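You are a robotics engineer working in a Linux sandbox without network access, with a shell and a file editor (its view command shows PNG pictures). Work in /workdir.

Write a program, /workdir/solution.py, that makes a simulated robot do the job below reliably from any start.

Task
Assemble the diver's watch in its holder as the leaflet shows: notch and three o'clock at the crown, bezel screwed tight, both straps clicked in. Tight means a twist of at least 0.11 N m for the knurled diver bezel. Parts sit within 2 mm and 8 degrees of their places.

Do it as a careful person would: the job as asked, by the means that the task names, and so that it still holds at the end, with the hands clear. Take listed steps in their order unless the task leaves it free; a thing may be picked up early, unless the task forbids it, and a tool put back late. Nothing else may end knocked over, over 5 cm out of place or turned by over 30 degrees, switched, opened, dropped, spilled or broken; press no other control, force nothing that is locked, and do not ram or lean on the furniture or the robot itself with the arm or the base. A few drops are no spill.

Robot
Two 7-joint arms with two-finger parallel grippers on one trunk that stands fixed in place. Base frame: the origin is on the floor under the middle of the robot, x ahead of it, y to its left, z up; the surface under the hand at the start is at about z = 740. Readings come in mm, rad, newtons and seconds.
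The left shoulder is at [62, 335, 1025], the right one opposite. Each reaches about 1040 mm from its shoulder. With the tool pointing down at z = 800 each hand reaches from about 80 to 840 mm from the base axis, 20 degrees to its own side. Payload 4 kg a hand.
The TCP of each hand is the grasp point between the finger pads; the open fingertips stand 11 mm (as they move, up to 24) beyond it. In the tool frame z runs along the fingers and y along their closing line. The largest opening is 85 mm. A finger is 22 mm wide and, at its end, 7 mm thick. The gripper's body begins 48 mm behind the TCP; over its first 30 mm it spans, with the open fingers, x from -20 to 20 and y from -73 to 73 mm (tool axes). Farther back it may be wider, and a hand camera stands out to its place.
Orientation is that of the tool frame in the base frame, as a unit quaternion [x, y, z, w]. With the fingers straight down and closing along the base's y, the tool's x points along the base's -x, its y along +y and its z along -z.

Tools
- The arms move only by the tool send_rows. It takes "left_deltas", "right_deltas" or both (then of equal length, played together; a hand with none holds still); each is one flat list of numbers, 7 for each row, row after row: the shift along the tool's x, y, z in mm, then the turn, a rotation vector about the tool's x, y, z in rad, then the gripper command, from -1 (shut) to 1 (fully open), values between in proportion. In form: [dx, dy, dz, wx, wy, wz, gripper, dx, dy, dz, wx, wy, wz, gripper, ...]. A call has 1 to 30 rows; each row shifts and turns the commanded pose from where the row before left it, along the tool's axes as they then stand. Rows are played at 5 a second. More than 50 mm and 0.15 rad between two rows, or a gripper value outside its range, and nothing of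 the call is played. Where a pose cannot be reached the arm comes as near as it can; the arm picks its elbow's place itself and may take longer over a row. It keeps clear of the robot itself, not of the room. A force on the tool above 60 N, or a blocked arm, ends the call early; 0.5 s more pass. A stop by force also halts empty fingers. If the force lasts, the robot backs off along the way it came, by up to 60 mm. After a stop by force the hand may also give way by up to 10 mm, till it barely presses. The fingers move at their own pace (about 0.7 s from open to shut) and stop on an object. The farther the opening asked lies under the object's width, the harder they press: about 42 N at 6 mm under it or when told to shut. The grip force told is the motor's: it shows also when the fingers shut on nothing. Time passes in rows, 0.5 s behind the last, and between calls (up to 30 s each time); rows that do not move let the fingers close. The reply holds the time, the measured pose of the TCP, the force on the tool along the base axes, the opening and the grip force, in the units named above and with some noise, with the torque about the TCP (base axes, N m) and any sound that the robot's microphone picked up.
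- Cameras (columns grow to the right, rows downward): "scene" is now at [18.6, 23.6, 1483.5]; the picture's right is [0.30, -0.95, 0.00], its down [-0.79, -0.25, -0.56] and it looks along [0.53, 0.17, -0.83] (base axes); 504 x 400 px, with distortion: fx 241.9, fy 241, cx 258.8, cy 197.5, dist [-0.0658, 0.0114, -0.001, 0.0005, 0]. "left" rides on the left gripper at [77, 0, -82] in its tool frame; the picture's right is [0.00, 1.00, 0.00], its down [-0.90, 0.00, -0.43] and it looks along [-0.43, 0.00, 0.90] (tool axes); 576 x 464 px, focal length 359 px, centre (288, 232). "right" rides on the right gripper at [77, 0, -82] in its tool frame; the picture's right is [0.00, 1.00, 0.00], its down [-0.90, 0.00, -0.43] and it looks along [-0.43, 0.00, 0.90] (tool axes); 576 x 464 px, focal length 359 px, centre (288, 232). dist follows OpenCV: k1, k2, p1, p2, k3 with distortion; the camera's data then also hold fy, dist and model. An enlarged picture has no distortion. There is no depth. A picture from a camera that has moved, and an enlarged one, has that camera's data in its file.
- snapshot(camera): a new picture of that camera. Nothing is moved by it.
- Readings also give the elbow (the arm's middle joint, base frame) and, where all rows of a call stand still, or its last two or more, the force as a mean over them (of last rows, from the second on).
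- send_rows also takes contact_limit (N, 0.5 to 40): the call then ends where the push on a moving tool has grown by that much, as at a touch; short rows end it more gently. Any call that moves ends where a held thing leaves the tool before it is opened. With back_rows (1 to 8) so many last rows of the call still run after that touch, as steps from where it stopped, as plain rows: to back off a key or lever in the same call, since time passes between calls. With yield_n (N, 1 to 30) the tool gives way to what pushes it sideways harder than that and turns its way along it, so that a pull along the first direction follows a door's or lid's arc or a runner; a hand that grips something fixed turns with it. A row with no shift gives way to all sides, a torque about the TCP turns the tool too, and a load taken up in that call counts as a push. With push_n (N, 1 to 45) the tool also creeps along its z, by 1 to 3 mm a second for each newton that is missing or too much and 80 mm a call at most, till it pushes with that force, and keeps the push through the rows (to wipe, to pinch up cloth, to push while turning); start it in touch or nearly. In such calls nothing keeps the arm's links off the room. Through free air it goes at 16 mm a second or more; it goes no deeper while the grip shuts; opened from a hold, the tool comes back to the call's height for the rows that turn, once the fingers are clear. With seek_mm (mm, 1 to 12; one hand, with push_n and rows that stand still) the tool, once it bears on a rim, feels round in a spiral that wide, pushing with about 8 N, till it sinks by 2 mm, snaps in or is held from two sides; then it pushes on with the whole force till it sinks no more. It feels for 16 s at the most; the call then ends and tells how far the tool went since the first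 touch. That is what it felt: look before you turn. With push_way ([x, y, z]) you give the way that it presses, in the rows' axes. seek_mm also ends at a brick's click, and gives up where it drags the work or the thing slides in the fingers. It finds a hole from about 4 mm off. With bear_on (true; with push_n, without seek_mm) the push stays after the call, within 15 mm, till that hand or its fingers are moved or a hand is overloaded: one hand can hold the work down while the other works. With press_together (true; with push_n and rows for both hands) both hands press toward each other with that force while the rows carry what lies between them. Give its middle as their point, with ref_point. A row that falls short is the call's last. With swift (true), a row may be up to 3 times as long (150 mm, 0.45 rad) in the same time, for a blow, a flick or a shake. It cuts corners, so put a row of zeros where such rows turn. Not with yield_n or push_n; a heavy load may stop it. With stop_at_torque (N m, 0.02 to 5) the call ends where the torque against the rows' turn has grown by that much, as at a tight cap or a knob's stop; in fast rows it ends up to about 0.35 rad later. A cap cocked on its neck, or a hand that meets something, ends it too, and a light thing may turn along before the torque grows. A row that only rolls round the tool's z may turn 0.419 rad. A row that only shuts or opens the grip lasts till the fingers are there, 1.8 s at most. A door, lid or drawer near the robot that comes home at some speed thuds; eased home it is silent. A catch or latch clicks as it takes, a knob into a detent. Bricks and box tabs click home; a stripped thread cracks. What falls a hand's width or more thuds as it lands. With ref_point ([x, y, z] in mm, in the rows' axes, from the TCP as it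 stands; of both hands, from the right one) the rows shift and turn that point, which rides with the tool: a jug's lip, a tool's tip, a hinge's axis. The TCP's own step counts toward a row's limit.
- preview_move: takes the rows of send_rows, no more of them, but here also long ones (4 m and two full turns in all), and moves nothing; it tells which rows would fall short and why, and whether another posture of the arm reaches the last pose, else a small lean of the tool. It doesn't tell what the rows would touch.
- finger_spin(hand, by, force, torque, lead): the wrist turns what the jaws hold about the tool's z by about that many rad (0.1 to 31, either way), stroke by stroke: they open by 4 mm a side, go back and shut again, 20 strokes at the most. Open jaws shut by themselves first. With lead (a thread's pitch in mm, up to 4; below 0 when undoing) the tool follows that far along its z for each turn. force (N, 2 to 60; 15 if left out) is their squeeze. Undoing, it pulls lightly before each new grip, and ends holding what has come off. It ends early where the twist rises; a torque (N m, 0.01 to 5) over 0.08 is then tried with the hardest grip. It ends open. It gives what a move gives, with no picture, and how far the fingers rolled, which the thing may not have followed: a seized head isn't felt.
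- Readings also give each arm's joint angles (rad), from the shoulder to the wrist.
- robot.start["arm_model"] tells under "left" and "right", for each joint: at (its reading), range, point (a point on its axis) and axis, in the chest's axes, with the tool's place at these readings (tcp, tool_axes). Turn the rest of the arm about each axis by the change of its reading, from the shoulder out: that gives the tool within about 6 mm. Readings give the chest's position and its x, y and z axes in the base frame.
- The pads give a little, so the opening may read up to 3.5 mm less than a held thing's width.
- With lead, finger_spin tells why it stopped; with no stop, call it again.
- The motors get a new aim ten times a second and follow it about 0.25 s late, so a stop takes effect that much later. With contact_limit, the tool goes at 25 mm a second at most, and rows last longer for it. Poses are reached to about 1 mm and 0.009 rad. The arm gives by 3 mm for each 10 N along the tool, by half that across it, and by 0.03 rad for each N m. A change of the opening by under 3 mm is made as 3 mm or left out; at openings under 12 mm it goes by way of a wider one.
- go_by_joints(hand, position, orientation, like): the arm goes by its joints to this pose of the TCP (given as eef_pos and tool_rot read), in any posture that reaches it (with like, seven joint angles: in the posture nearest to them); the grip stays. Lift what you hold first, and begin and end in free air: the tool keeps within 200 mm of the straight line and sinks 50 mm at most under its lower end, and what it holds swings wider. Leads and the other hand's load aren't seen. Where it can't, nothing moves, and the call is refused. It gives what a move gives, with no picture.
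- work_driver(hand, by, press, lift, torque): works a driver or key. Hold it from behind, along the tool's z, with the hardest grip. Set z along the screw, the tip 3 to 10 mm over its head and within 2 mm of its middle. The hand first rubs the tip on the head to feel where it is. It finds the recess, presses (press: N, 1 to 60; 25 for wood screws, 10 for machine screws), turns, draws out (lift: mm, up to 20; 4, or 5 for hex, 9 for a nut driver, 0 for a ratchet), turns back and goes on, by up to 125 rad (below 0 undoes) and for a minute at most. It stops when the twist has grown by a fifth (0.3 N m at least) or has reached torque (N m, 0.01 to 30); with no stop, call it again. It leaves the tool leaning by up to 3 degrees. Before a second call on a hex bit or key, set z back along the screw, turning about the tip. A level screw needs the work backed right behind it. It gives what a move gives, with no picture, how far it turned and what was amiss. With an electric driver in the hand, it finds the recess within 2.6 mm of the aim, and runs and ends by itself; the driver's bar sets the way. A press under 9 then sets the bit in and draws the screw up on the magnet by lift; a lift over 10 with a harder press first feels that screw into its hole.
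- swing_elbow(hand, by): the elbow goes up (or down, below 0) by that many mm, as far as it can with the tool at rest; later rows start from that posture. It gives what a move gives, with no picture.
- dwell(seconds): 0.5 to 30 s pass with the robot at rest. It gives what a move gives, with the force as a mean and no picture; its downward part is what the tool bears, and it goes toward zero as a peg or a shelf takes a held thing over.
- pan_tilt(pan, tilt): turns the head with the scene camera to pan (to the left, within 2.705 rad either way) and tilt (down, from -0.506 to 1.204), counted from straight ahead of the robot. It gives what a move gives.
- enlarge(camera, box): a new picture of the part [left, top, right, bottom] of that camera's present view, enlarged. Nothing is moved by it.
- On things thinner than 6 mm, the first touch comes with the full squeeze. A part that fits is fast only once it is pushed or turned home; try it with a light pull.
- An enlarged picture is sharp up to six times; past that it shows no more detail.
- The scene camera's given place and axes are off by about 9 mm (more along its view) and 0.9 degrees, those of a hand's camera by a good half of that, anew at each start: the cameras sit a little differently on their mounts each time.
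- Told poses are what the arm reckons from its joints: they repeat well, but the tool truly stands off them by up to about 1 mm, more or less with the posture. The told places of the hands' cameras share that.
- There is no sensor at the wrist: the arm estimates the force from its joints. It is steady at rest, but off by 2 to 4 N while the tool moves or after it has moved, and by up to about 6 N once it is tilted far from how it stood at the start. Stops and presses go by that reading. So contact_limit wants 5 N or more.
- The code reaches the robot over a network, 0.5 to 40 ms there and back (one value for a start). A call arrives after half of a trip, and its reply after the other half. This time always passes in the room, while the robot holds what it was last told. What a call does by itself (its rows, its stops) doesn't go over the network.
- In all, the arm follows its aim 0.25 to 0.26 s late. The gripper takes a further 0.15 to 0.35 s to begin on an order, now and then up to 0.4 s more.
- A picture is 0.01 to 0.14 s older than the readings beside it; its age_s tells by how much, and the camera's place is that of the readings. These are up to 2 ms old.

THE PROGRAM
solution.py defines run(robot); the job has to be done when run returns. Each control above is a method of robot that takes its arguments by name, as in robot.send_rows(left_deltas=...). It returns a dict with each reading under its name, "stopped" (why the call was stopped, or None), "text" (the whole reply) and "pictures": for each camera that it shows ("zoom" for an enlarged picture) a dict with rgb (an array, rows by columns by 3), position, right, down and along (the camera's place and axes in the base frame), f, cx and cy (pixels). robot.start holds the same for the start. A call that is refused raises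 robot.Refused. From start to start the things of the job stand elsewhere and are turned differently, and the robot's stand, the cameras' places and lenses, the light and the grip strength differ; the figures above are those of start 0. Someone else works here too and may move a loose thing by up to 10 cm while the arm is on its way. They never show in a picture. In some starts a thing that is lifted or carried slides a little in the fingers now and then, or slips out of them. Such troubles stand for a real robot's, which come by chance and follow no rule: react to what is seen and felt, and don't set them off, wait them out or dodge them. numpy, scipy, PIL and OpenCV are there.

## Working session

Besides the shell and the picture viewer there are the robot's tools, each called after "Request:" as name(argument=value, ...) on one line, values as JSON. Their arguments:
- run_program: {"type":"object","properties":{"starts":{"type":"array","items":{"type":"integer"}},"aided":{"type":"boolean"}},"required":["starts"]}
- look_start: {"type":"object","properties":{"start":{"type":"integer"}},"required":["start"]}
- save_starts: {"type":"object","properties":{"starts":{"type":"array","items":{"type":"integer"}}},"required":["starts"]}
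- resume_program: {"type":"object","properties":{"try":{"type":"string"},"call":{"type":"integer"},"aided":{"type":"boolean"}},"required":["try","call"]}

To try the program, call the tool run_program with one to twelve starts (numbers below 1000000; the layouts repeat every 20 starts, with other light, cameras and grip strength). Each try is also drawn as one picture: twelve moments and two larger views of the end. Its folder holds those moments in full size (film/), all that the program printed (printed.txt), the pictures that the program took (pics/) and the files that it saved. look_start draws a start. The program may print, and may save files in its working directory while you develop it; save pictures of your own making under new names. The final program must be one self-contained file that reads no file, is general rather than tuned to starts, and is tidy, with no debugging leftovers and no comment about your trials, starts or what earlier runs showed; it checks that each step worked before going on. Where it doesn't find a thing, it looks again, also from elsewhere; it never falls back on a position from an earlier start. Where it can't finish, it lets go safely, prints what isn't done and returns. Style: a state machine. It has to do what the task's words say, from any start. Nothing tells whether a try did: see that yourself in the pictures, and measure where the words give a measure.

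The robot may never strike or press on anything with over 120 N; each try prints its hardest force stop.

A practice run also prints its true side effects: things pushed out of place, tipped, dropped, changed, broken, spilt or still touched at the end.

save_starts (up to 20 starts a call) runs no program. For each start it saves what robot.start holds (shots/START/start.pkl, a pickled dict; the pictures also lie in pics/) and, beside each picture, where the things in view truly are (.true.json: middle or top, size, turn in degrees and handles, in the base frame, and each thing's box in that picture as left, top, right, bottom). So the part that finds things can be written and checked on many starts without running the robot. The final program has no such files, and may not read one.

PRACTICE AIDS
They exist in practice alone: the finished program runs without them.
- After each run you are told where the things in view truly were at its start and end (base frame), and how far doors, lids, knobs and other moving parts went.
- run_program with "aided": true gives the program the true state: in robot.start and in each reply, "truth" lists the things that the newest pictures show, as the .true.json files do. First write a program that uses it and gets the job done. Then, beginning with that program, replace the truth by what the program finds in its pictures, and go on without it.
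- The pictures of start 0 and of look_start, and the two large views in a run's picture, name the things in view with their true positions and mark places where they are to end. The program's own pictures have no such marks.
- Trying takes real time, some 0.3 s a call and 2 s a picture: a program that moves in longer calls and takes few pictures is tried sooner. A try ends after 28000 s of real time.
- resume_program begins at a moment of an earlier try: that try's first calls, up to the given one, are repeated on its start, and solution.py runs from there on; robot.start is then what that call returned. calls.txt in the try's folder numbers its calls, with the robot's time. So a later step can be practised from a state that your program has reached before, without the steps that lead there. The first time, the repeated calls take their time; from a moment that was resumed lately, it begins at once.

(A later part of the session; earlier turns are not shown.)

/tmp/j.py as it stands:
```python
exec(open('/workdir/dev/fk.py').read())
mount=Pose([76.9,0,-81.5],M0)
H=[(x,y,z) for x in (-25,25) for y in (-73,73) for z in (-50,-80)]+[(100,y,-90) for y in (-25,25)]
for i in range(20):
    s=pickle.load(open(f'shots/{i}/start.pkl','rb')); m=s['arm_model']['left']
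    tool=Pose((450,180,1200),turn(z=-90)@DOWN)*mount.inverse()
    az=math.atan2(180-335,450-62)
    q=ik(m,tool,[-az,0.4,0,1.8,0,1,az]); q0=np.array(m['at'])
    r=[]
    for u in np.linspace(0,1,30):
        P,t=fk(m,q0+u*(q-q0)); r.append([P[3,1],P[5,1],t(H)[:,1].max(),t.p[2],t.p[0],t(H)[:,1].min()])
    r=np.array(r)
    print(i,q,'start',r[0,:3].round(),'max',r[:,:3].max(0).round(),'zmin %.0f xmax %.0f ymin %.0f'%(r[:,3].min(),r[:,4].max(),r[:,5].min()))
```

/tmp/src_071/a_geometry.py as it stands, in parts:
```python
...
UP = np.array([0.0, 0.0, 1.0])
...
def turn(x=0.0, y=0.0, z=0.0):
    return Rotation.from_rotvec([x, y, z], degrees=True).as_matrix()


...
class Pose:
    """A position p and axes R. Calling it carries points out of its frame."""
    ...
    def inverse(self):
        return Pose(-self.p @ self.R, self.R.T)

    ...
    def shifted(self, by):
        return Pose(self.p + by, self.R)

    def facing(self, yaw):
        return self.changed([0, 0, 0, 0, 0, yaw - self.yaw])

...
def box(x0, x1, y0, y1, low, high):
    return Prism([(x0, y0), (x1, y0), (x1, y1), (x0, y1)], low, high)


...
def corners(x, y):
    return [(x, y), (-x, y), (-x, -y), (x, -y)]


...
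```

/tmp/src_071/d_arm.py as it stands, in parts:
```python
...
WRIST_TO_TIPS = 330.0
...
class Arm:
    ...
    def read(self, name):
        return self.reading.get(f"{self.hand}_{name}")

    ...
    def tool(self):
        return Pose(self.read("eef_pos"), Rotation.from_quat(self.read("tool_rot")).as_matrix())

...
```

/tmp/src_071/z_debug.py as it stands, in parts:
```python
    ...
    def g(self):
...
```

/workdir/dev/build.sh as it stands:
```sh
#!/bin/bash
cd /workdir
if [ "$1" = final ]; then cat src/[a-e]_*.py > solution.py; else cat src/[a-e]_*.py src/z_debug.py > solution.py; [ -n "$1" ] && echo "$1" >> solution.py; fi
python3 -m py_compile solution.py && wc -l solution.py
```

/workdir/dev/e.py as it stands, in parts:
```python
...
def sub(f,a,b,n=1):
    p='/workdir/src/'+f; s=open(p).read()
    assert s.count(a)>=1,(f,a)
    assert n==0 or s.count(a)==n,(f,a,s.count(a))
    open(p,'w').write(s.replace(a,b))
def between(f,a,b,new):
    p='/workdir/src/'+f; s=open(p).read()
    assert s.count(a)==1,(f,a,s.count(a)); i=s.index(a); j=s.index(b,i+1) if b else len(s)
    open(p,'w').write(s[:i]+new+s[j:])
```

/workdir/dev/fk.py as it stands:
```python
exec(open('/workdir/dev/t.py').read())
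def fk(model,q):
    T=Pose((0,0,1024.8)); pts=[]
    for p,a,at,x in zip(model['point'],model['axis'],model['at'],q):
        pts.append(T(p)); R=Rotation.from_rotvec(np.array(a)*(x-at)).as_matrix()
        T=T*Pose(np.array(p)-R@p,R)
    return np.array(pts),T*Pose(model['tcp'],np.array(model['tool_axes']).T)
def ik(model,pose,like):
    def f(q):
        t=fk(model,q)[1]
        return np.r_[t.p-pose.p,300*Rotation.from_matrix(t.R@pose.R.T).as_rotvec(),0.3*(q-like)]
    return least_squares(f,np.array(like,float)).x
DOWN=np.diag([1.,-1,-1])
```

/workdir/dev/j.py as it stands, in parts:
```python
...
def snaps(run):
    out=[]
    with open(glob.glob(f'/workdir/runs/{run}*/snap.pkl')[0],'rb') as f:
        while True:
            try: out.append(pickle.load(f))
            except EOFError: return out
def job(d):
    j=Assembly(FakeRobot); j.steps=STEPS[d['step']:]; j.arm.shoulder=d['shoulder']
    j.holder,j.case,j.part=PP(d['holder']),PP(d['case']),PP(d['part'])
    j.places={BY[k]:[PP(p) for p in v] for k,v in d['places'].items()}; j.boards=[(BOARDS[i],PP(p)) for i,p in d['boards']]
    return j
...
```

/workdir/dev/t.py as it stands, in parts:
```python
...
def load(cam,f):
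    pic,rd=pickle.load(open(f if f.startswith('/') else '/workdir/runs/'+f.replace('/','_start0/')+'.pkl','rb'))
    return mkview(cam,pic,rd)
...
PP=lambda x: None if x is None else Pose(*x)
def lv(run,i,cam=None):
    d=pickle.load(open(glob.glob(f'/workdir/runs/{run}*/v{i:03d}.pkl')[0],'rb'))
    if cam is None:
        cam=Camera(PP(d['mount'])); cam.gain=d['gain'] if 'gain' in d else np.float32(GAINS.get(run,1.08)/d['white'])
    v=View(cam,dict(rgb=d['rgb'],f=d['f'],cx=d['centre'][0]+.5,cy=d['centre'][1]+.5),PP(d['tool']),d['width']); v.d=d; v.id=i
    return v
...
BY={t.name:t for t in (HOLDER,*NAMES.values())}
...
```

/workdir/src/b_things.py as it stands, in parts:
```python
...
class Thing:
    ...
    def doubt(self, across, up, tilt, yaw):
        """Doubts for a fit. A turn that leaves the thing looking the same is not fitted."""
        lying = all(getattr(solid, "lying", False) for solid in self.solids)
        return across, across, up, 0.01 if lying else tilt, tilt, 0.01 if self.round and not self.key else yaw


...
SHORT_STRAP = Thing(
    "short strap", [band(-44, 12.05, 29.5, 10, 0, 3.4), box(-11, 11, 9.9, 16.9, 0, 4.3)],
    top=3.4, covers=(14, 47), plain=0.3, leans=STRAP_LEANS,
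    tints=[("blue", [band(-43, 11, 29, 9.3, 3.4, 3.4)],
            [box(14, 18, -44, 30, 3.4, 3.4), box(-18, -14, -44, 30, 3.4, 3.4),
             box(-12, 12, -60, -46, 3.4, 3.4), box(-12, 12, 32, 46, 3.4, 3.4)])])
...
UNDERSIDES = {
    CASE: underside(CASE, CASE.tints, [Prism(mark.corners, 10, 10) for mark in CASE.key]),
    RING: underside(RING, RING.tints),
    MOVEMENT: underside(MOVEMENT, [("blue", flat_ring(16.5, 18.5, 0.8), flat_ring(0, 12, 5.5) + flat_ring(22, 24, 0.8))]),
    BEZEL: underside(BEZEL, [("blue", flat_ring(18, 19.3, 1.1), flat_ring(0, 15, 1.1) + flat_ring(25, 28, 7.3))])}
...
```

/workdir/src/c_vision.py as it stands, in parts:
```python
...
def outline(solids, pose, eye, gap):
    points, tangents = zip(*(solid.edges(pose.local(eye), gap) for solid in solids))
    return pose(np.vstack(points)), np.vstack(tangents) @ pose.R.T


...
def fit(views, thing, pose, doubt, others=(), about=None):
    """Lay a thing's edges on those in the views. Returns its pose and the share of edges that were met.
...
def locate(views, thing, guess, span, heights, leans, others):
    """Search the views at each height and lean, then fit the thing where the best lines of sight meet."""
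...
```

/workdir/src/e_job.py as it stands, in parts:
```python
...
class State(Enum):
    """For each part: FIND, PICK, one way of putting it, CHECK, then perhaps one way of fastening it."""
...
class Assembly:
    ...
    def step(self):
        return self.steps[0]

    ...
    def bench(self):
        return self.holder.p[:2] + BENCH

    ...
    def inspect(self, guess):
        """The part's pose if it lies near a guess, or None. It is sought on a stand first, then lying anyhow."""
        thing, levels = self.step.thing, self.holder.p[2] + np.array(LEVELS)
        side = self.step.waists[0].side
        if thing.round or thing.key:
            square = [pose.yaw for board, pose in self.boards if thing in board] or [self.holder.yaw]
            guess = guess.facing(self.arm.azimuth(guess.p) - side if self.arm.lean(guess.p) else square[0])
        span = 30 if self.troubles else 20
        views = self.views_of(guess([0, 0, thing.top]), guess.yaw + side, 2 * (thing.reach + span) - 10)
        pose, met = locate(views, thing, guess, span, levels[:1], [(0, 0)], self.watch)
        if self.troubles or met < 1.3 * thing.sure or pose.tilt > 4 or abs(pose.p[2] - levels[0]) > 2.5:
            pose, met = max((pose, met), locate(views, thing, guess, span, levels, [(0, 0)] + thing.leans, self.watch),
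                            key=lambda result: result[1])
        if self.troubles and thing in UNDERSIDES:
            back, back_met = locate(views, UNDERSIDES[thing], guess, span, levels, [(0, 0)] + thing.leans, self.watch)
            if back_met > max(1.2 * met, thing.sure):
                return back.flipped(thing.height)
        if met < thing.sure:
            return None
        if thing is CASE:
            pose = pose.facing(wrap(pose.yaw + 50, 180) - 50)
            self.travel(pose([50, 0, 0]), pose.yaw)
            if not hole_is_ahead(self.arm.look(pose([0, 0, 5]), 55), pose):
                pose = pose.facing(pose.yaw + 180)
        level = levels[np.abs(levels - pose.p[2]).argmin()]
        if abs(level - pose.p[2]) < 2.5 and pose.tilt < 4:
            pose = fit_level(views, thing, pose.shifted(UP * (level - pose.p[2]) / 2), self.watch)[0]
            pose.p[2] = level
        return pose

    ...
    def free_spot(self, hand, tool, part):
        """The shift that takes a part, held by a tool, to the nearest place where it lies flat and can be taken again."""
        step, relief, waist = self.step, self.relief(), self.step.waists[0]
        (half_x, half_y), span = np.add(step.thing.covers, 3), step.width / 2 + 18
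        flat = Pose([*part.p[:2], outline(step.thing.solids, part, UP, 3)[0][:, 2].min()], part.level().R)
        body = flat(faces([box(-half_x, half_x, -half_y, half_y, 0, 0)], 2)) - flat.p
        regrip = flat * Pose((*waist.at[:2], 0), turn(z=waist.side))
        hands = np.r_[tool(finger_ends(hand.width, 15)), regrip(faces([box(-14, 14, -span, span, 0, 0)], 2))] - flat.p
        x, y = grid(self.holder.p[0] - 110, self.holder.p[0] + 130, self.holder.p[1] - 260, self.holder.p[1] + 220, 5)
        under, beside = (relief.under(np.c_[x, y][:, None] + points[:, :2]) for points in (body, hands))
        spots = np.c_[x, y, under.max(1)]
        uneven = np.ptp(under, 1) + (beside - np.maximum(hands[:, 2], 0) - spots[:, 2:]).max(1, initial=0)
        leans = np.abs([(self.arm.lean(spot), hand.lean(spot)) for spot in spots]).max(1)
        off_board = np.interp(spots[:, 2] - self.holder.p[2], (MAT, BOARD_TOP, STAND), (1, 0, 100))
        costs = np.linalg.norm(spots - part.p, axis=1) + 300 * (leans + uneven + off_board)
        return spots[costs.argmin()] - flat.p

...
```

```bash
cd /workdir; cat src/z_debug.py; cat dev/j.py dev/e.py dev/story.sh; cat /tmp/q.py /tmp/r.py
```

```text
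# ======== development only ========
import pickle as _pk, time as _time, traceback as _tb
np.set_printoptions(suppress=True, precision=2, linewidth=200)
_D = dict(job=None, n=0, views=0, state="", log=open("log.txt", "w"), truth={})
def _log(*a):
    print(*a, file=_D["log"], flush=True)
def _ps(p): return "%s yaw %.1f tilt %.1f" % (p.p, p.yaw, p.tilt)
def _rel(p):
    j = _D["job"]
    return _ps(j.holder.inverse() * p) if j and j.holder else _ps(p)
_call = Arm.call
def _dcall(self, control, **k):
    r = _call(self, control, **k); _D["n"] += 1
    extra = [x for x in r["text"].splitlines() if x.startswith(("heard", "stopped")) or "leant" in x or "out of reach" in x and control == "send_rows"]
    if extra: _log("      !", _D["n"], control, [x[:160] for x in extra])
    if control == "send_rows" and _D["state"] in ("CLICK", "TIGHTEN", "SLIDE_IN", "LAY_ON", "CENTRE", "SQUARE", "NUDGE", "FEEL", "DRAG", "STIR", "SHOVE") and _D["job"].holder:
        h = _D["job"].holder
        _log("      .", _D["n"], "tips", h.local(self.tips), "b %.1f" % wrap(self.tool.yaw - h.yaw), "F", self.force @ h.R, "Mz", self.twist, "w", self.width, self.read("grip_force"))
    if control != "enlarge" and _D["state"] == "TURN_OVER":
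        _log("      .", _D["n"], self.hand, "tips", self.tips, "z", self.tool.R[:, 2], "off %.1f" % np.linalg.norm(self.tool.p - self.aim.p), "F", self.force, "w", self.width, self.read("grip_force"), self.read("joint angles"), self.read("elbow"))
    if "left_elbow" in r and r["left_elbow"][1] > _D.get("elbow", 300) + 10:
        _D["elbow"] = r["left_elbow"][1]; _log("      elbow", r["left_elbow"], self.tool.p, r["left_joint angles"])
    for t in r.get("truth", []):
        if any(w in t["name"] for w in ("diver", "casing", "dial movement", "orange dial", "parts board")):
            v = (t["centre"], t["yaw"], t["tilt"], t["foot_top_z"])
            if _D["truth"].get(t["name"]) != v:
                _D["truth"][t["name"]] = v; _log("      T", t["name"], *v)
    return r
Arm.call = _dcall
_picture = Arm.picture
def _dpicture(self, *a):
    v = _picture(self, *a); _D["views"] += 1; v.id = _D["views"]
    j = _D["job"]; P = lambda p: None if p is None else (p.p, p.R)
    _pk.dump(dict(rgb=v.raw, f=v.f, centre=v.centre, tool=P(v.tool), width=v.width, mount=P(v.camera.mount), gain=v.camera.gain.copy(),
                  state=_D["state"], step=len(STEPS) - len(j.steps), holder=P(j.holder), case=P(j.case), held=P(j.held), part=P(j.part), truth=dict(_D["truth"])),
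             open("v%03d.pkl" % v.id, "wb"))
    return v
Arm.picture = _dpicture
_fit = fit
def fit(views, thing, pose, doubt, others=(), about=None):
    p, met = _fit(views, thing, pose, doubt, others, about)
    d = (about or pose).inverse() * p * pose.inverse() * (about or pose)
    _log("    fit", thing.name, [v.id for v in views], _rel(p), "met %.2f" % met, "moved", d.p, Rotation.from_matrix(d.R).as_rotvec(degrees=True))
    _pk.dump((thing.name, [v.id for v in views], (p.p, p.R), met, (pose.p, pose.R), doubt, [(t.name, (q.p, q.R)) for t, q in others], about and (about.p, about.R), _D["state"]), open("fits.pkl", "ab"))
    return p, met
_turned = turned_to_key
def turned_to_key(views, thing, pose):
    r = _turned(views, thing, pose); _log("    key", thing.name, "%.2f" % r[1]); return r
_calibrate = calibrate
def calibrate(camera, told, holder, sightings):
    h, miss = _calibrate(camera, told, holder, sightings)
    d = told.inverse() * camera.mount
    _log("    cal", d.p, Rotation.from_matrix(d.R).as_rotvec(degrees=True), _ps(h), "miss %.2f" % miss)
    return h, miss
_survey = survey
def survey(views, things, middle, taken, bounds=(-np.inf, np.inf), changed=None):
    r = _survey(views, things, middle, taken, bounds, changed)
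    if changed is not None: _log("    stray", _D["job"].stray)
    if changed is not None: cv2.imwrite("changed%03d.png" % views[0].id, np.uint8(changed * 255))
    for t, ps_ in r.items(): _log("    survey", t.name, [(*np.round(p.p[:2]).tolist(), round(p.yaw)) for p in ps_])
    return r
_land = Arm.land
def _dland(self, goal, *a, **k):
    n = _D["n"]
    try: _land(self, goal, *a, **k)
    finally:
        t = [0, 0, tip_length(self.width)]
        _log("    land", _D["n"] - n, self.tool(t) - goal(t), "yaw %.2f" % wrap(self.tool.yaw - goal.yaw), "F", self.force)
Arm.land = _dland
_P = lambda p: None if p is None else (p.p, p.R)
_Q = lambda p: None if p is None else Pose(*p)
def _snap(j, name):
    a = j.arm
    _pk.dump(dict(n=_D["n"], state=name, step=len(STEPS) - len(j.steps), holder=_P(j.holder), case=_P(j.case), part=_P(j.part), held=_P(j.held), placed=j.placed,
                  places={t.name: [_P(p) for p in ps] for t, ps in j.places.items()}, aim=_P(a.aim), opening=a.opening, shoulder=a.shoulder, told=_P(a.told_mount), mount=_P(a.camera.mount),
                  gain=a.camera.gain.copy(), frame=a.frame, focus=a.focus, centre=a.centre, heard=a.heard, boards=[(BOARDS.index(b), _P(p)) for b, p in j.boards], grip3=j.grip and (_P(j.grip.tool), j.grip.width, _P(j.grip.part), _P(j.grip.laid), j.grip.waist and vars(j.grip.waist), j.grip.grounded), troubles=j.troubles, lost_at=_P(j.lost_at), tries={k.name: v for k, v in j.tries.items() if k.name != name}), open("snap.pkl", "ab"))
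def _restore(robot, d):
    _init = Arm.__init__
    def init(a, robot, hand):
        a.robot, a.hand, a.reading, a.heard = robot, hand, robot.start, d["heard"]
        if hand == "right":
            a.shoulder = d["shoulder"] * [1, -1, 1]
            if "right_eef_pos" in robot.start: a.aim, a.opening = a.tool, min(85, a.width)
            return
        a.aim, a.opening, a.shoulder, a.told_mount = _Q(d["aim"]) or a.tool, d["opening"], d["shoulder"], _Q(d["told"])
        a.camera = Camera(_Q(d["mount"])); a.camera.gain = d["gain"] if "gain" in d else 1.08 / d["white"]; a.frame, a.focus, a.centre = d["frame"], d["focus"], d["centre"]
    Arm.__init__ = init
    j = Assembly(robot); _D["n"] = d["n"]; _D["job"] = j
    j.steps = STEPS[d["step"]:]; j.calibrated = True; j.arm.set_out = j.arm.aim.p
    j.holder, j.case, j.part, j.held, j.placed = _Q(d["holder"]), _Q(d["case"]), _Q(d["part"]), _Q(d["held"]), d["placed"]
    by = {t.name: t for t in SURVEY_ORDER + [HOLDER]}
    j.places = {by[k]: [_Q(p) for p in v] for k, v in d["places"].items()}
    j.tries = Counter({State[k]: v for k, v in d["tries"].items()})
    j.boards = [(BOARDS[i], _Q(p)) for i, p in d.get("boards", [])]; j.troubles = d.get("troubles", 0); j.lost_at = _Q(d.get("lost_at"))
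    g = d.get("grip3"); j.grip = g and Grip(_Q(g[0]), g[1], _Q(g[2]), _Q(g[3]), g[4] and Waist(**g[4]), g[5])
    return j
def _resume(b):
    import base64
    d = _D["snap"] = _pk.loads(base64.b64decode(b))
    return lambda robot: _restore(robot, d).run(State[d["state"]])
def _wrap(name):
    f = getattr(Assembly, name.lower())
    def g(self):
        _D["job"], _D["state"] = self, name
        _snap(self, name)
        if _D.get("stop") == (name, len(STEPS) - len(self.steps)): return State.END
        _log("%s %s  call %d t %.0f cpu %.0f w %.1f/%.1f" % (name, self.step.thing.name if self.steps else "", _D["n"], self.arm.reading["time_s"], _time.process_time(), self.arm.width, self.arm.reading["left_grip_force"]),
             ("holder " + _ps(self.holder)) if name == "FIND" and len(self.steps) == 9 else "")
        try: return f(self)
        except Exception as e:
            _log("  TROUBLE", repr(e)); raise
    setattr(Assembly, name.lower(), g)
for _s in State:
    if hasattr(Assembly, _s.name.lower()): _wrap(_s.name)
_best = Assembly.best_grip
def _dbest(self):
    x = _best(self)
    if x: _log("    grip of", "part", _ps(self.part), "side %.0f" % x.tool.yaw, "tips", x.tool([0, 0, tip_length(x.width)]) - self.part.p, "w %.1f" % x.width, "FACE" if not x.waist else "pitch %d" % x.waist.pitch, "aside" if x.laid else "", "grounded", x.grounded)
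    else: _log("    grip of none, part", _ps(self.part))
    return x
Assembly.best_grip = _dbest
def _stress(drops=1, only=range(9), seed=0):
    rng = np.random.default_rng(seed + int(_time.time())); done = Counter(); cross = Arm.cross_to
    def cross_to(a, goal):
        j = _D["job"]; n = len(STEPS) - len(j.steps)
        if j.held is None or _D["state"] not in ("SET_DOWN", "SLIDE_IN", "LAY_ON") or done[n] >= drops or n not in only: return cross(a, goal)
        done[n] += 1; j.troubles = 0
        way = a.way_to(goal, 25, 8); k = int(rng.integers(0, max(1, len(way) - 1)))
        rows = list(a.rows_to(goal, 25, 8))[:k + 3]
        _log("  DROP at row", k, "of", len(way))
        a.opening, a.set_out = a.width - 3, way[0].p
        a.call("send_rows", left_deltas=[float(v) for i, r in enumerate(rows) for v in (*r, ((j.grip.width + 8) if i >= k else j.grip.width - j.step.squeeze) / 42.5 - 1)])
        a.opening, a.aim = j.grip.width + 8, a.tool
        a.move(rest=3, may_stop=True)
        raise Trouble("dropped on purpose")
    Arm.cross_to = cross_to

def _flip(only=(0, 1, 2, 6)):
    done = set(); pick = Assembly.pick
    def p(j):
        n = len(STEPS) - len(j.steps); s = pick(j)
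        if n in only and n not in done and s is j.step.put:
            done.add(n); j.troubles = 1; j.tries[State.RECOVER] += 1; _log("  FLIP"); return State.TURN_OVER
        return s
    Assembly.pick = p

_leave = Assembly.leave
def _dleave(j):
    if not j.steps and j.arm.width > 20:
        for step in STEPS[7:]:
            seat = j.case * Pose(step.seat)
            views = j.views_of((seat.p + j.holder.p) / 2 + UP * 6, j.holder.yaw, 70 + abs(step.seat[1]))
            p, met = fit(views, step.thing, seat, step.thing.doubt(1.5, .8, 1, 3), [w for w in j.watch if w[0] is not step.thing])
            _log("  FINAL", step.thing.name, _ps(seat.inverse() * p), "%.2f" % met)
    return _leave(j)
Assembly.leave = _dleave
# offline Assembly from a snapshot
import sys,pickle,glob,time
for f in sorted(glob.glob('/workdir/src/[a-e]_*.py')): exec(compile(open(f).read(),f,'exec'))
exec(open('/workdir/dev/t.py').read().split('\n',2)[2])
S0=pickle.load(open('/workdir/shots/0/start.pkl','rb'))
class FakeRobot: start=S0
def snaps(run):
    out=[]
    with open(glob.glob(f'/workdir/runs/{run}*/snap.pkl')[0],'rb') as f:
        while True:
            try: out.append(pickle.load(f))
            except EOFError: return out
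def job(d):
    j=Assembly(FakeRobot); j.steps=STEPS[d['step']:]; j.arm.shoulder=d['shoulder']
    j.holder,j.case,j.part=PP(d['holder']),PP(d['case']),PP(d['part'])
    j.places={BY[k]:[PP(p) for p in v] for k,v in d['places'].items()}; j.boards=[(BOARDS[i],PP(p)) for i,p in d['boards']]
    return j
def relief_im(j,marks=(),s=2,half=(170,290)):
    r=j.relief(); h=r.heights; im=cv2.applyColorMap(np.uint8(np.clip((h-738)*6,0,255)),cv2.COLORMAP_TURBO); im=cv2.resize(im,None,fx=s,fy=s,interpolation=cv2.INTER_NEAREST)
    for P,c in marks:
        for p in P: cv2.circle(im,tuple(int(v) for v in ((p[:2]-r.corner)*s)[::-1]),1,c,-1)
    return im[(400-half[0])*s:(400+half[0])*s,(400-half[1])*s:(400+half[1])*s][::-1,::-1].copy()
import re
def sub(f,a,b,n=1):
    p='/workdir/src/'+f; s=open(p).read()
    assert s.count(a)>=1,(f,a)
    assert n==0 or s.count(a)==n,(f,a,s.count(a))
    open(p,'w').write(s.replace(a,b))
def between(f,a,b,new):
    p='/workdir/src/'+f; s=open(p).read()
    assert s.count(a)==1,(f,a,s.count(a)); i=s.index(a); j=s.index(b,i+1) if b else len(s)
    open(p,'w').write(s[:i]+new+s[j:])
#!/bin/bash
# story.sh RUN PARTWORD [n]: states, and the last true pose of the part before each
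awk -v W="$2" '/DROP|FLIP/{p=1} $0 ~ "T .*" W {t=$0; sub(/.*T [a-z ]*/,"",t)} /T strap parts board|T case parts board/{b=$0; sub(/.*board /,"",b)} /grip of/{g=$0; sub(/ *grip of /,"",g); sub(/grounded.*/,"",g)} p&&/^(PICK|SHOVE|DRAG|SET_ASIDE|STIR|CLICK|TURN_OVER|CENTRE)/{print $1, "c" $(NF-6), "true", t; next} p&&/DROP|TROUBLE/{print substr($0,1,90)} p&&/grip of/{print "      ", g}' runs/$1/log.txt | head -${3:-30} | cut -c1-150
exec(open('/workdir/dev/j.py').read())
ONLYDRAG=True
class Stop(Exception): pass
for run in sys.argv[1:]:
  seen=[]
  for d in [s for s in snaps(run) if s['state']=='PICK']:
    j=job(d)
    if any(math.dist(j.part.p,q)<3 for q in seen): continue
    seen.append(j.part.p); t=time.time(); g=j.best_grip(); loc=j.holder.inverse()*j.part
    if abs(loc.p[2]+5)<.01 and g and g.waist is j.step.waists[0]: continue
    msg=f"{run[-3:]} {j.step.thing.name} {np.round(loc.p)} y{loc.yaw:.0f} t{loc.tilt:.0f}"
    if g:
        if not ONLYDRAG: print(msg,'FACE' if not g.waist else (g.waist.at[1],g.waist.side,g.waist.pitch),'aside' if g.laid else '','w %.0f'%g.width)
        continue
    def rd(tips,side):
        global at; at=np.round(j.holder.local(tips)-loc.p)
    def sh(way,**k): print(msg,'SHOVE' if k['contact_limit']==15 else 'DRAG from',at,'way',np.round(way@j.holder.R),'%.1fs'%(time.time()-t)); raise Stop
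    j.reach_down=rd; j.arm.shift=sh; j.arm.land=j.arm.feel=lambda *a,**k:0
    j.arm.reading=dict(j.arm.reading,left_eef_pos=[0,0,0])
    try: j.shove(); j.drag()
    except Stop: pass
    except Trouble as e: print(msg,e,'%.1fs'%(time.time()-t))
exec(open('/workdir/dev/j.py').read())
ims=[]
for a in sys.argv[1:]:
    run,x,y=a.split(',')
    S=snaps(run)
    for k,d in enumerate(S):
        if d['state']=='PICK':
            j=job(d); loc=j.holder.inverse()*j.part
            if math.dist(loc.p[:2],(float(x),float(y)))<1.5: break
    fits=[]
    with open(glob.glob(f'/workdir/runs/{run}*/fits.pkl')[0],'rb') as f:
        while True:
            try: fits.append(pickle.load(f))
            except EOFError: break
    f=min((f for f in fits if f[-1]=='FIND' and j.step.thing.name==f[0]),key=lambda f:math.dist(f[2][0],j.part.p))
    v=lv(run,f[1][-1]); ims.append(cv2.resize(draw(v,[(j.step.thing,j.part)],1,run[-3:]),(400,322)))
    r=relief_im(j,[(outline(j.step.thing.solids,j.part,UP*1e4,1.5)[0],(255,255,255))],2,(130,160))
    ims.append(cv2.resize(r,(400,322)))
sheet(ims,4)
```

```bash
cd /workdir; grep -n "elbow\|leant\|SET_ASIDE\|grip of" runs/076_start148/log.txt | cut -c1-220 | tail -24; grep -n "swing_elbow" runs/076_start148/calls.txt | tail -5 | cut -c1-150
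```

```text
1038:    grip of none, part [650.86 121.82 758.99] yaw -87.5 tilt 23.2
1062:    grip of none, part [655.96 121.58 758.13] yaw -87.5 tilt 22.3
1104:    grip of part [619.87 116.55 745.84] yaw -80.1 tilt 18.2 side 10 tips [-47.35  -8.54  -5.72] w 22.8 pitch 0 aside grounded True
1107:SET_ASIDE short strap  call 565 t 967 cpu 362 w 19.2/4.8 
1123:    grip of part [563.5  297.14 749.11] yaw -80.9 tilt 0.0 side 9 tips [-25.18  -4.01   0.  ] w 23.4 pitch 0  grounded True
1153:    grip of part [633.59 222.14 745.57] yaw -91.5 tilt 25.3 side -1 tips [-48.14  -5.61   6.2 ] w 40.3 FACE aside grounded False
1156:SET_ASIDE short strap  call 634 t 1149 cpu 504 w 0.0/21.4 
1157:      ! 636 send_rows ['the left upper arm leant on something, up to 38 N', 'stopped in row 6 (left hand): the arm was blocked (upper arm on something outside); the commanded pose is now the measured one']
1158:      elbow [339.0, 424.0, 1325.1] [570.3 305.1 826.2] [-0.307, 0.778, -0.213, 1.56, -0.297, 0.897, 0.37]
1179:    grip of none, part [633.99 217.23 740.11] yaw -90.8 tilt 0.0
1194:    grip of part [633.7  217.44 740.11] yaw -90.8 tilt 0.0 side -1 tips [40.   -0.58  0.  ] w 22.0 pitch 0 aside grounded True
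1197:SET_ASIDE short strap  call 686 t 1314 cpu 641 w 18.4/5.4 
1214:    grip of part [557.41 327.34 749.11] yaw -90.6 tilt 0.0 side -1 tips [-14.     0.15   0.  ] w 22.9 pitch 0  grounded True
1244:    grip of none, part [647.51 197.27 747.7 ] yaw 66.0 tilt 22.3
1258:    grip of none, part [647.48 197.19 748.07] yaw 65.9 tilt 22.9
1272:    grip of none, part [647.48 197.14 747.84] yaw 66.0 tilt 22.8
1286:    grip of none, part [647.37 197.29 747.91] yaw 66.0 tilt 22.1
1300:    grip of none, part [647.51 197.29 747.87] yaw 65.9 tilt 22.3
1314:    grip of none, part [647.59 197.12 747.8 ] yaw 65.9 tilt 22.6
1328:    grip of none, part [647.44 197.   747.45] yaw 65.9 tilt 21.9
1342:    grip of none, part [647.6  197.18 747.44] yaw 66.0 tilt 21.8
1356:    grip of none, part [647.64 196.95 747.23] yaw 65.9 tilt 22.4
1370:    grip of none, part [647.55 197.07 748.03] yaw 66.0 tilt 22.7
1384:    grip of none, part [647.66 197.05 747.8 ] yaw 65.9 tilt 23.0
1133:1133 2825.3 s swing_elbow
1136:1136 2827.6 s swing_elbow
1139:1139 2859.8 s swing_elbow
1141:1141 2861.9 s swing_elbow
1143:1143 2864.1 s swing_elbow
```

```bash
cd /workdir; timeout 550 python3 /tmp/q.py 076_start153 076_start148 076_start146 2>&1 | tail -30; dev/story.sh 076_start153 "long diver" 200 | tail -24
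```

```text
153 short strap [113.  19. -17.] y-3 t18 SHOVE [14. 62. -2.] way [ 31. -11.   0.] 0.1s
153 short strap [128.  15. -17.] y-3 t14 SHOVE [-31. -59.  -2.] way [ 30. -14.   0.] 0.1s
153 long strap [ 21. -72. -12.] y-2 t49 there is no room for the fingers 0.2s
148 short strap [33. 31. -5.] y3 t23 DRAG from [  3. -58.  26.] way [-2. 44.  0.] 0.2s
148 short strap [33. 36. -6.] y3 t22 DRAG from [-3. 58. 25.] way [  2. -44.   0.] 0.2s
148 short strap [-62.  14. -24.] y-1 t0 SHOVE [ -1. -66.   5.] way [-33.   0.   0.] 0.1s
148 short strap [-42.  27. -16.] y156 t22 there is no room for the fingers 0.1s
146 short strap [ 32.  55. -13.] y9 t30 SHOVE [  40. -115.   -6.] way [32. 10.  0.] 0.1s
146 short strap [ 52.  20. -24.] y-156 t7 DRAG from [-19.  55.  11.] way [ 13. -29.   0.] 0.2s
       none, part [446.19 185.78 752.41] yaw -91.4 tilt 49.4
SHOVE c1263 true [447.0, 182.0, 754.0] -88.0 59 [737.0, 771.0]
DRAG c1263 true [447.0, 182.0, 754.0] -88.0 59 [737.0, 771.0]
  TROUBLE Trouble('there is no room for the fingers')
PICK c1308 true [447.0, 182.0, 754.0] -88.0 59 [737.0, 771.0]
       none, part [447.43 185.41 751.43] yaw -91.5 tilt 48.9
SHOVE c1308 true [447.0, 182.0, 754.0] -88.0 59 [737.0, 771.0]
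DRAG c1308 true [447.0, 182.0, 754.0] -88.0 59 [737.0, 771.0]
  TROUBLE Trouble('there is no room for the fingers')
PICK c1338 true [447.0, 182.0, 754.0] -88.0 59 [737.0, 771.0]
       none, part [448.36 183.96 752.65] yaw -89.6 tilt 58.4
SHOVE c1338 true [447.0, 182.0, 754.0] -88.0 59 [737.0, 771.0]
DRAG c1338 true [447.0, 182.0, 754.0] -88.0 59 [737.0, 771.0]
  TROUBLE Trouble('there is no room for the fingers')
PICK c1389 true [447.0, 182.0, 754.0] -88.0 59 [737.0, 771.0]
       none, part [447.33 185.34 751.21] yaw -91.3 tilt 48.9
SHOVE c1389 true [447.0, 182.0, 754.0] -88.0 59 [737.0, 771.0]
DRAG c1389 true [447.0, 182.0, 754.0] -88.0 59 [737.0, 771.0]
  TROUBLE Trouble('there is no room for the fingers')
PICK c1434 true [447.0, 182.0, 754.0] -88.0 59 [737.0, 771.0]
       none, part [447.23 185.35 751.11] yaw -91.4 tilt 49.0
SHOVE c1434 true [447.0, 182.0, 754.0] -88.0 59 [737.0, 771.0]
DRAG c1434 true [447.0, 182.0, 754.0] -88.0 59 [737.0, 771.0]
  TROUBLE Trouble('there is no room for the fingers')
```

```bash
cd /workdir; timeout 550 python3 /tmp/r.py 076_start153,21,-72 076_start148,-42,27 076_start148,33,31 076_start146,52,20 2>&1 | tail
```

```text
(no output)
```

View /tmp/m.png

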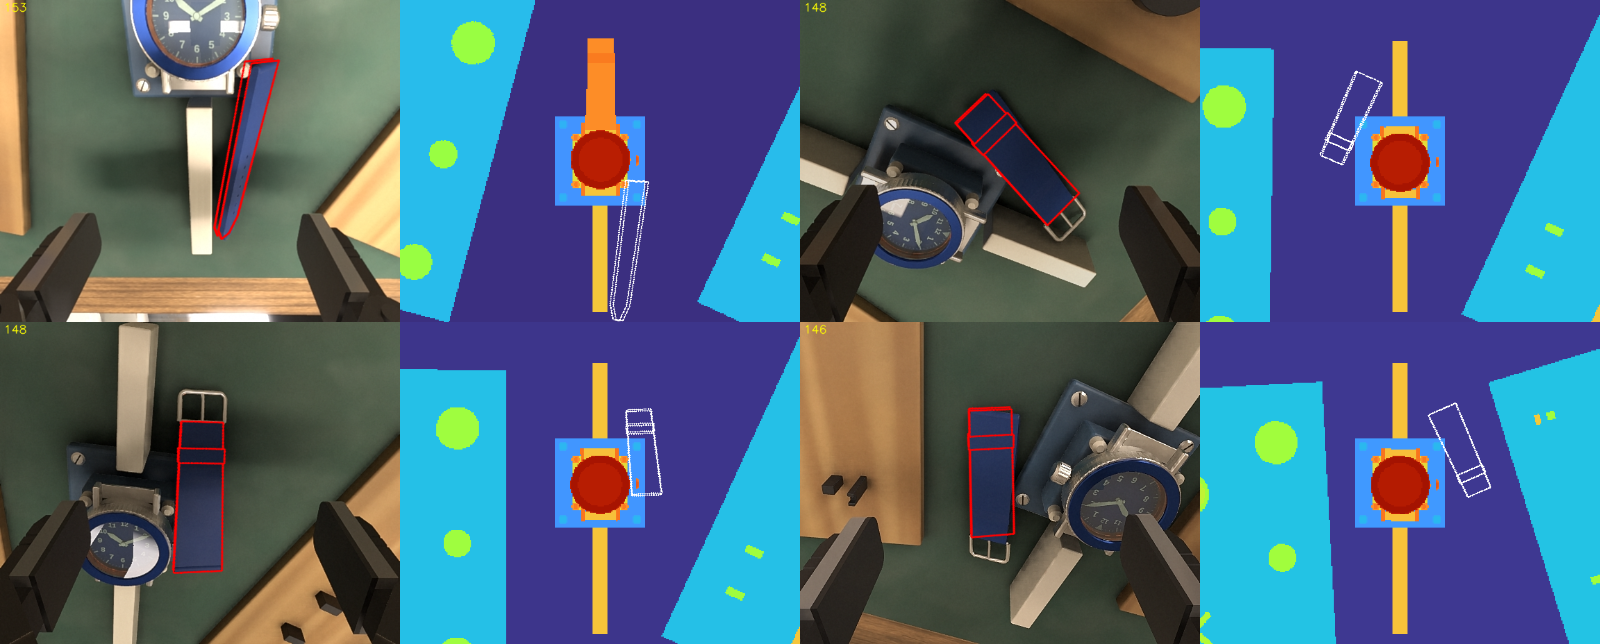

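```bash
cd /workdir; sed -n 1,40p dev/t.py; cat > /tmp/rev.py <<'E'
exec(open('/workdir/dev/j.py').read())
BUCK=[box(-11.3,11.3,44,45.8,0.8,2.6),box(9.5,11.3,30,44,0.8,2.6),box(-11.3,-9.5,30,44,0.8,2.6),box(-.7,.7,30,44,1,2.6)]
def rev(thing,p):
    y=thing.solids[0].corners[:,1]
    return p*Pose((0,y.min()+y.max(),0),turn(z=180))
for run in sys.argv[1:]:
    fits=[]
    with open(glob.glob(f'/workdir/runs/{run}*/fits.pkl')[0],'rb') as f:
        while True:
            try: fits.append(pickle.load(f))
            except EOFError: break
    best={}
    for f in fits:
        if f[-1]=='FIND' and 'strap' in f[0] and f[3]>0.25 and len(f[1])==2:
            k=tuple(f[1])
            if k not in best or f[3]>best[k][3]: best[k]=f
    seen=[]
    for k,f in best.items():
        p=PP(f[2]); th=BY[f[0]]
        if any(math.dist(p.p,q)<4 for q in seen): continue
        seen.append(p.p)
        vs=[lv(run,i) for i in k]; oth=[(BY[n],PP(q)) for n,q in f[6]]
        d=pickle.load(open(glob.glob(f'/workdir/runs/{run}*/v{k[0]:03d}.pkl')[0],'rb'))
        tr=[v for n,v in d['truth'].items() if n.startswith(f[0].split()[0])]
        q,m=fit(vs,th,rev(th,p),th.doubt(1.5,1.5,3,3),oth)
        s=''
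        if th is SHORT_STRAP:
            B=replace(th,solids=th.solids+BUCK)
            s='buckle %.2f %.2f'%(fit(vs,B,p,th.doubt(1.5,1.5,3,3),oth)[1],fit(vs,B,rev(th,p),th.doubt(1.5,1.5,3,3),oth)[1])
        print(run[-3:],f[0][:5],k,'yaw %.0f t%.0f'%(p.yaw,p.tilt),'true',tr and tr[0][1:3],'met %.2f rev %.2f'%(f[3],m),s)
E
timeout 570 python3 /tmp/rev.py 076_start148 076_start146 076_start141 076_start153 2>&1 | tail -70
```

```text
import sys,pickle,glob,time
for f in sorted(glob.glob('/workdir/src/[a-c]_*.py')): exec(compile(open(f).read(),f,'exec'))
np.set_printoptions(suppress=True,precision=2,linewidth=200)
M0=np.array([[0,-0.903,-0.431],[1,0,0],[0,-0.431,0.903]]); M0=Rotation.from_matrix(M0).as_matrix()
def camera0(cal=True):
    c=np.array([-6.552,2.876,6.963,0.017,-0.433,-0.203])
    m=Pose([76.9,0,-81.5],M0)
    return Camera(m.changed(c) if cal else m)
def mkview(cam,pic,rd):
    C=Rotation.from_matrix(np.c_[pic['right'],pic['down'],pic['along']]).as_matrix()
    return View(cam,pic,Pose(rd.get('left_eef_pos',pic['position']-C@M0.T@[76.9,0,-81.5]),C@M0.T),rd.get('left_width',85))
def load(cam,f):
    pic,rd=pickle.load(open(f if f.startswith('/') else '/workdir/runs/'+f.replace('/','_start0/')+'.pkl','rb'))
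    return mkview(cam,pic,rd)
def draw(v,items,s=1.5,text=''):
    im=cv2.resize(v.raw[...,::-1].copy(),None,fx=s,fy=s,interpolation=cv2.INTER_CUBIC)
    for it in items:
        th,pose=it[:2]
        P,T=v.edges(th,pose,0.7,it[2] if len(it)>2 else ())
        for u in (v.project(P)+.5)*s-.5: cv2.circle(im,tuple(np.rint(u*8).astype(int)),7,(0,0,255),-1,cv2.LINE_AA,3)
    cv2.putText(im,text,(5,16),0,0.55,(0,255,255),1,cv2.LINE_AA)
    return im
def sheet(ims,cols,out='/tmp/m.png'):
    ims=list(ims); ims+=[ims[0]*0]*(-len(ims)%cols)
    cv2.imwrite(out,np.vstack([np.hstack(ims[i:i+cols]) for i in range(0,len(ims),cols)]))
def ps(p): return '%s yaw %.2f tilt %.2f'%(p.p,p.yaw,p.tilt)
NAMES={'steel diver case':CASE,'notched casing ring':RING,'blue dial movement':MOVEMENT,'stemmed diver crown':CROWN,'orange dial ring':DIAL_RING,'thick diver crystal':CRYSTAL,'knurled diver bezel':BEZEL,'short diver strap':SHORT_STRAP,'long diver strap':LONG_STRAP}
def rect(v,pose,x0,x1,y0,y1,z,px=0.05,step=1,text=''):
    X,Y=np.meshgrid(np.arange(x0,x1,px)+px/2,np.arange(y1,y0,-px)-px/2)
    uv=v.project(pose(np.dstack([X,Y,X*0+z]))).astype(np.float32)
    im=cv2.remap(v.raw[...,::-1].copy(),uv,None,cv2.INTER_CUBIC)
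    for x in np.arange(np.ceil(x0/step)*step,x1,step):
        u=int((x-x0)/px); cv2.line(im,(u,0),(u,10 if x%5 else 22),(0,0,255),1)
        if x%5==0: cv2.putText(im,'%g'%x,(u+2,32),0,0.45,(0,0,255),1,cv2.LINE_AA)
    for y in np.arange(np.ceil(y0/step)*step,y1,step):
        u=int((y1-y)/px); cv2.line(im,(0,u),(10 if y%5 else 22,u),(0,0,255),1)
        if y%5==0: cv2.putText(im,'%g'%y,(24,u+4),0,0.45,(0,0,255),1,cv2.LINE_AA)
    cv2.putText(im,text,(60,im.shape[0]-8),0,0.5,(0,255,255),1,cv2.LINE_AA)
    return im
GAINS={'041_start9':190/111,'041_start16':190/158,'041_start17':190/212,'041_start11':190/155,'041_start18':190/156}
148 short (56, 57) yaw -114 t1 true (-113.0, 0) met 0.56 rev 0.32 buckle 0.44 0.19
148 short (72, 73) yaw -82 t12 true (-88.0, 24) met 0.26 rev 0.25 buckle 0.18 0.14
148 short (74, 75) yaw -88 t23 true (-88.0, 24) met 0.51 rev 0.29 buckle 0.38 0.18
148 short (76, 77) yaw -87 t22 true (-87.0, 22) met 0.54 rev 0.32 buckle 0.38 0.28
148 short (78, 79) yaw -80 t18 true (-80.0, 19) met 0.52 rev 0.27 buckle 0.38 0.16
148 short (80, 81) yaw -81 t0 true (-81.0, 0) met 0.59 rev 0.32 buckle 0.48 0.19
148 short (92, 93) yaw -92 t25 true (-91.0, 26) met 0.57 rev 0.34 buckle 0.44 0.21
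148 short (104, 105) yaw -91 t0 true (-91.0, 0) met 0.54 rev 0.34 buckle 0.44 0.21
148 short (108, 109) yaw -91 t0 true (-90.0, 0) met 0.60 rev 0.31 buckle 0.48 0.21
148 short (120, 121) yaw 66 t22 true (63.0, 153) met 0.28 rev 0.42 buckle 0.17 0.34
146 short (56, 57) yaw -72 t1 true (-72.0, 0) met 0.69 rev 0.35 buckle 0.52 0.21
146 short (60, 61) yaw -81 t30 true (101.0, 153) met 0.30 rev 0.25 buckle 0.25 0.19
146 short (62, 63) yaw -79 t27 true (101.0, 153) met 0.51 rev 0.35 buckle 0.39 0.23
146 short (64, 65) yaw -80 t2 true (100.0, 179) met 0.60 rev 0.36 buckle 0.47 0.22
146 short (76, 77) yaw 114 t7 true (111.0, 164) met 0.30 rev 0.33 buckle 0.18 0.25
146 short (78, 79) yaw 113 t12 true (116.0, 179) met 0.31 rev 0.34 buckle 0.20 0.32
146 short (80, 81) yaw 112 t22 true (113.0, 169) met 0.32 rev 0.44 buckle 0.20 0.27
146 short (86, 87) yaw 107 t24 true (108.0, 170) met 0.31 rev 0.38 buckle 0.19 0.32
146 short (96, 97) yaw 121 t10 true (123.0, 172) met 0.31 rev 0.46 buckle 0.22 0.36
141 short (56, 57) yaw -86 t1 true (-86.0, 0) met 0.56 rev 0.31 buckle 0.43 0.19
141 short (68, 69) yaw -88 t1 true (-88.0, 0) met 0.64 rev 0.39 buckle 0.50 0.26
141 short (80, 81) yaw -84 t0 true (-84.0, 0) met 0.63 rev 0.37 buckle 0.46 0.24
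141 short (86, 87) yaw -97 t81 true (94.0, 155) met 0.25 rev 0.22 buckle 0.17 0.20
141 short (90, 91) yaw -86 t24 true (94.0, 155) met 0.48 rev 0.32 buckle 0.36 0.23
141 short (94, 95) yaw -65 t2 true (-66.0, 0) met 0.50 rev 0.36 buckle 0.38 0.21
141 short (96, 97) yaw -65 t0 true (-65.0, 0) met 0.61 rev 0.38 buckle 0.48 0.24
141 long  (106, 107) yaw -92 t1 true (-92.0, 0) met 0.64 rev 0.34 
141 long  (118, 119) yaw -88 t2 true (-88.0, 0) met 0.58 rev 0.32 
141 long  (130, 131) yaw -85 t0 true (-85.0, 0) met 0.58 rev 0.34 
141 long  (142, 143) yaw -96 t1 true (84.0, 180) met 0.59 rev 0.33 
141 long  (147, 148) yaw -92 t2 true (88.0, 180) met 0.58 rev 0.31 
141 long  (154, 155) yaw -90 t0 true (-90.0, 0) met 0.63 rev 0.37 
153 short (56, 57) yaw -109 t1 true (-110.0, 0) met 0.56 rev 0.32 buckle 0.46 0.20
153 short (68, 69) yaw -109 t2 true (-109.0, 0) met 0.61 rev 0.34 buckle 0.44 0.22
153 short (74, 75) yaw -110 t0 true (-110.0, 0) met 0.66 rev 0.38 buckle 0.49 0.22
153 short (98, 99) yaw -93 t18 true (-93.0, 19) met 0.51 rev 0.32 buckle 0.38 0.20
153 short (100, 101) yaw -93 t14 true (-93.0, 14) met 0.55 rev 0.31 buckle 0.42 0.20
153 short (102, 103) yaw -93 t9 true (-93.0, 11) met 0.51 rev 0.30 buckle 0.40 0.19
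153 short (104, 105) yaw -93 t0 true (-93.0, 0) met 0.67 rev 0.37 buckle 0.52 0.22
153 short (116, 117) yaw -105 t9 true (-105.0, 11) met 0.54 rev 0.27 buckle 0.42 0.18
153 short (118, 119) yaw -105 t1 true (-105.0, 0) met 0.64 rev 0.35 buckle 0.47 0.21
153 long  (140, 141) yaw -116 t1 true (-116.0, 0) met 0.68 rev 0.36 
153 long  (152, 153) yaw -112 t26 true (-112.0, 27) met 0.70 rev 0.41 
153 long  (154, 155) yaw -112 t1 true (-112.0, 0) met 0.72 rev 0.35 
153 long  (166, 167) yaw -88 t1 true (-88.0, 0) met 0.62 rev 0.35 
153 long  (170, 171) yaw -92 t49 true (-88.0, 59) met 0.41 rev 0.30 
```

```bash
cd /workdir; cp -r src /tmp/src_076; cat > /tmp/ed.py <<'E'
exec(open('/workdir/dev/e.py').read())
between('e_job.py','''        if self.troubles or met < 1.3 * thing.sure or pose.tilt > 4''','''        if self.troubles and thing in UNDERSIDES:''','''        if self.troubles or met < 1.3 * thing.sure or pose.tilt > 4 or abs(pose.p[2] - levels[0]) > 2.5:
            for half_turn in (0, 180) if self.troubles and self.step.fasten is State.CLICK else (0,):
                found = locate(views, thing, guess.facing(guess.yaw + half_turn), span, levels, leans, self.watch)
                pose, met = max((pose, met), found, key=lambda result: result[1])
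''')
sub('e_job.py','''        side = self.step.waists[0].side
        if thing.round or thing.key:''','''        side, leans = self.step.waists[0].side, [(0, 0)] + thing.leans
        if thing.round or thing.key:''')
sub('e_job.py','''locate(views, thing, guess, span, levels[:1], [(0, 0)], self.watch)''','''locate(views, thing, guess, span, levels[:1], leans[:1], self.watch)''')
sub('e_job.py','''span, levels, [(0, 0)] + thing.leans, self.watch)''','''span, levels, leans, self.watch)''')
sub('e_job.py','''        costs = np.linalg.norm(spots - part.p, axis=1) + 300 * (leans + uneven + off_board)
''','''        wrists = spots - flat.p + tool.p - WRIST_TO_TIPS * tool.R[:, 2]
        near_wall = np.maximum(wrists[:, :2] - [self.bench[1, 0], self.arm.shoulder[1]], 0).sum(1)
        costs = np.linalg.norm(spots - part.p, axis=1) + 300 * (leans + uneven + off_board + near_wall)
''')
E
python3 /tmp/ed.py; cat > /tmp/fs.py <<'E'
exec(open('/workdir/dev/j.py').read())
for run in sys.argv[1:]:
  for d in snaps(run):
    if d['state']=='SET_ASIDE':
        j=job(d); g=d['grip3']; laid=PP(g[3]); held=PP(d['held']); tool=laid*held.inverse()
        j.arm.reading=dict(j.arm.reading,left_width=g[1])
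        s=j.free_spot(j.arm,tool,laid); goal=tool.shifted(s)
        print(run[-3:],j.step.thing.name,'holder',j.holder.p.round(),'goal',goal.p.round(),'wrist',(goal.p-330*goal.R[:,2]).round(),'level %.0f'%(outline(j.step.thing.solids,laid.shifted(s),UP,3)[0][:,2].min()-j.holder.p[2]))
E
python3 /tmp/fs.py 076_start148 076_start146 076_start141 076_start153
```

```text
148 short strap holder [620. 155. 764.] goal [516. 290. 773.] wrist [ 516.  291. 1103.] level -15
148 short strap holder [620. 155. 764.] goal [585.  14. 776.] wrist [ 586.  154. 1075.] level -15
148 short strap holder [620. 155. 764.] goal [598. 327. 773.] wrist [ 597.  328. 1103.] level -15
146 short strap holder [520. 155. 764.] goal [530.  33. 774.] wrist [ 529.   33. 1104.] level -15
146 short strap holder [520. 155. 764.] goal [506.  29. 772.] wrist [ 508.   30. 1102.] level -15
146 short strap holder [520. 155. 764.] goal [541.  43. 772.] wrist [ 543.   42. 1102.] level -15
146 short strap holder [520. 155. 764.] goal [541.  41. 779.] wrist [ 543.   40. 1109.] level -15
146 short strap holder [520. 155. 764.] goal [543.  40. 772.] wrist [ 541.   41. 1102.] level -15
146 short strap holder [520. 155. 764.] goal [530.  38. 777.] wrist [ 529.   38. 1107.] level -15
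146 short strap holder [520. 155. 764.] goal [540.  42. 779.] wrist [ 539.   41. 1109.] level -15
146 short strap holder [520. 155. 764.] goal [542.  44. 772.] wrist [ 541.   45. 1102.] level -15
146 short strap holder [520. 155. 764.] goal [541.  38. 780.] wrist [ 540.   37. 1110.] level -15
146 short strap holder [520. 155. 764.] goal [549.  20. 781.] wrist [ 548.   19. 1111.] level -15
146 short strap holder [520. 155. 764.] goal [548.  21. 780.] wrist [ 547.   22. 1110.] level -15
146 short strap holder [520. 155. 764.] goal [547.  22. 780.] wrist [ 546.   23. 1110.] level -15
141 short strap holder [570. 155. 764.] goal [565.  13. 778.] wrist [ 561.  154. 1077.] level -15
141 short strap holder [570. 155. 764.] goal [550. -78. 773.] wrist [ 549.  -77. 1103.] level -15
153 short strap holder [520. 206. 764.] goal [555.  59. 773.] wrist [ 553.   59. 1103.] level -15
153 short strap holder [520. 206. 764.] goal [578.  27. 771.] wrist [ 578.   27. 1101.] level -15
153 short strap holder [520. 206. 764.] goal [538.  39. 772.] wrist [ 538.   39. 1102.] level -15
153 long strap holder [520. 206. 764.] goal [435.  28. 773.] wrist [ 435.   28. 1103.] level -15
```

```bash
cd /workdir; dev/build.sh
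```

```text
2152 solution.py
```

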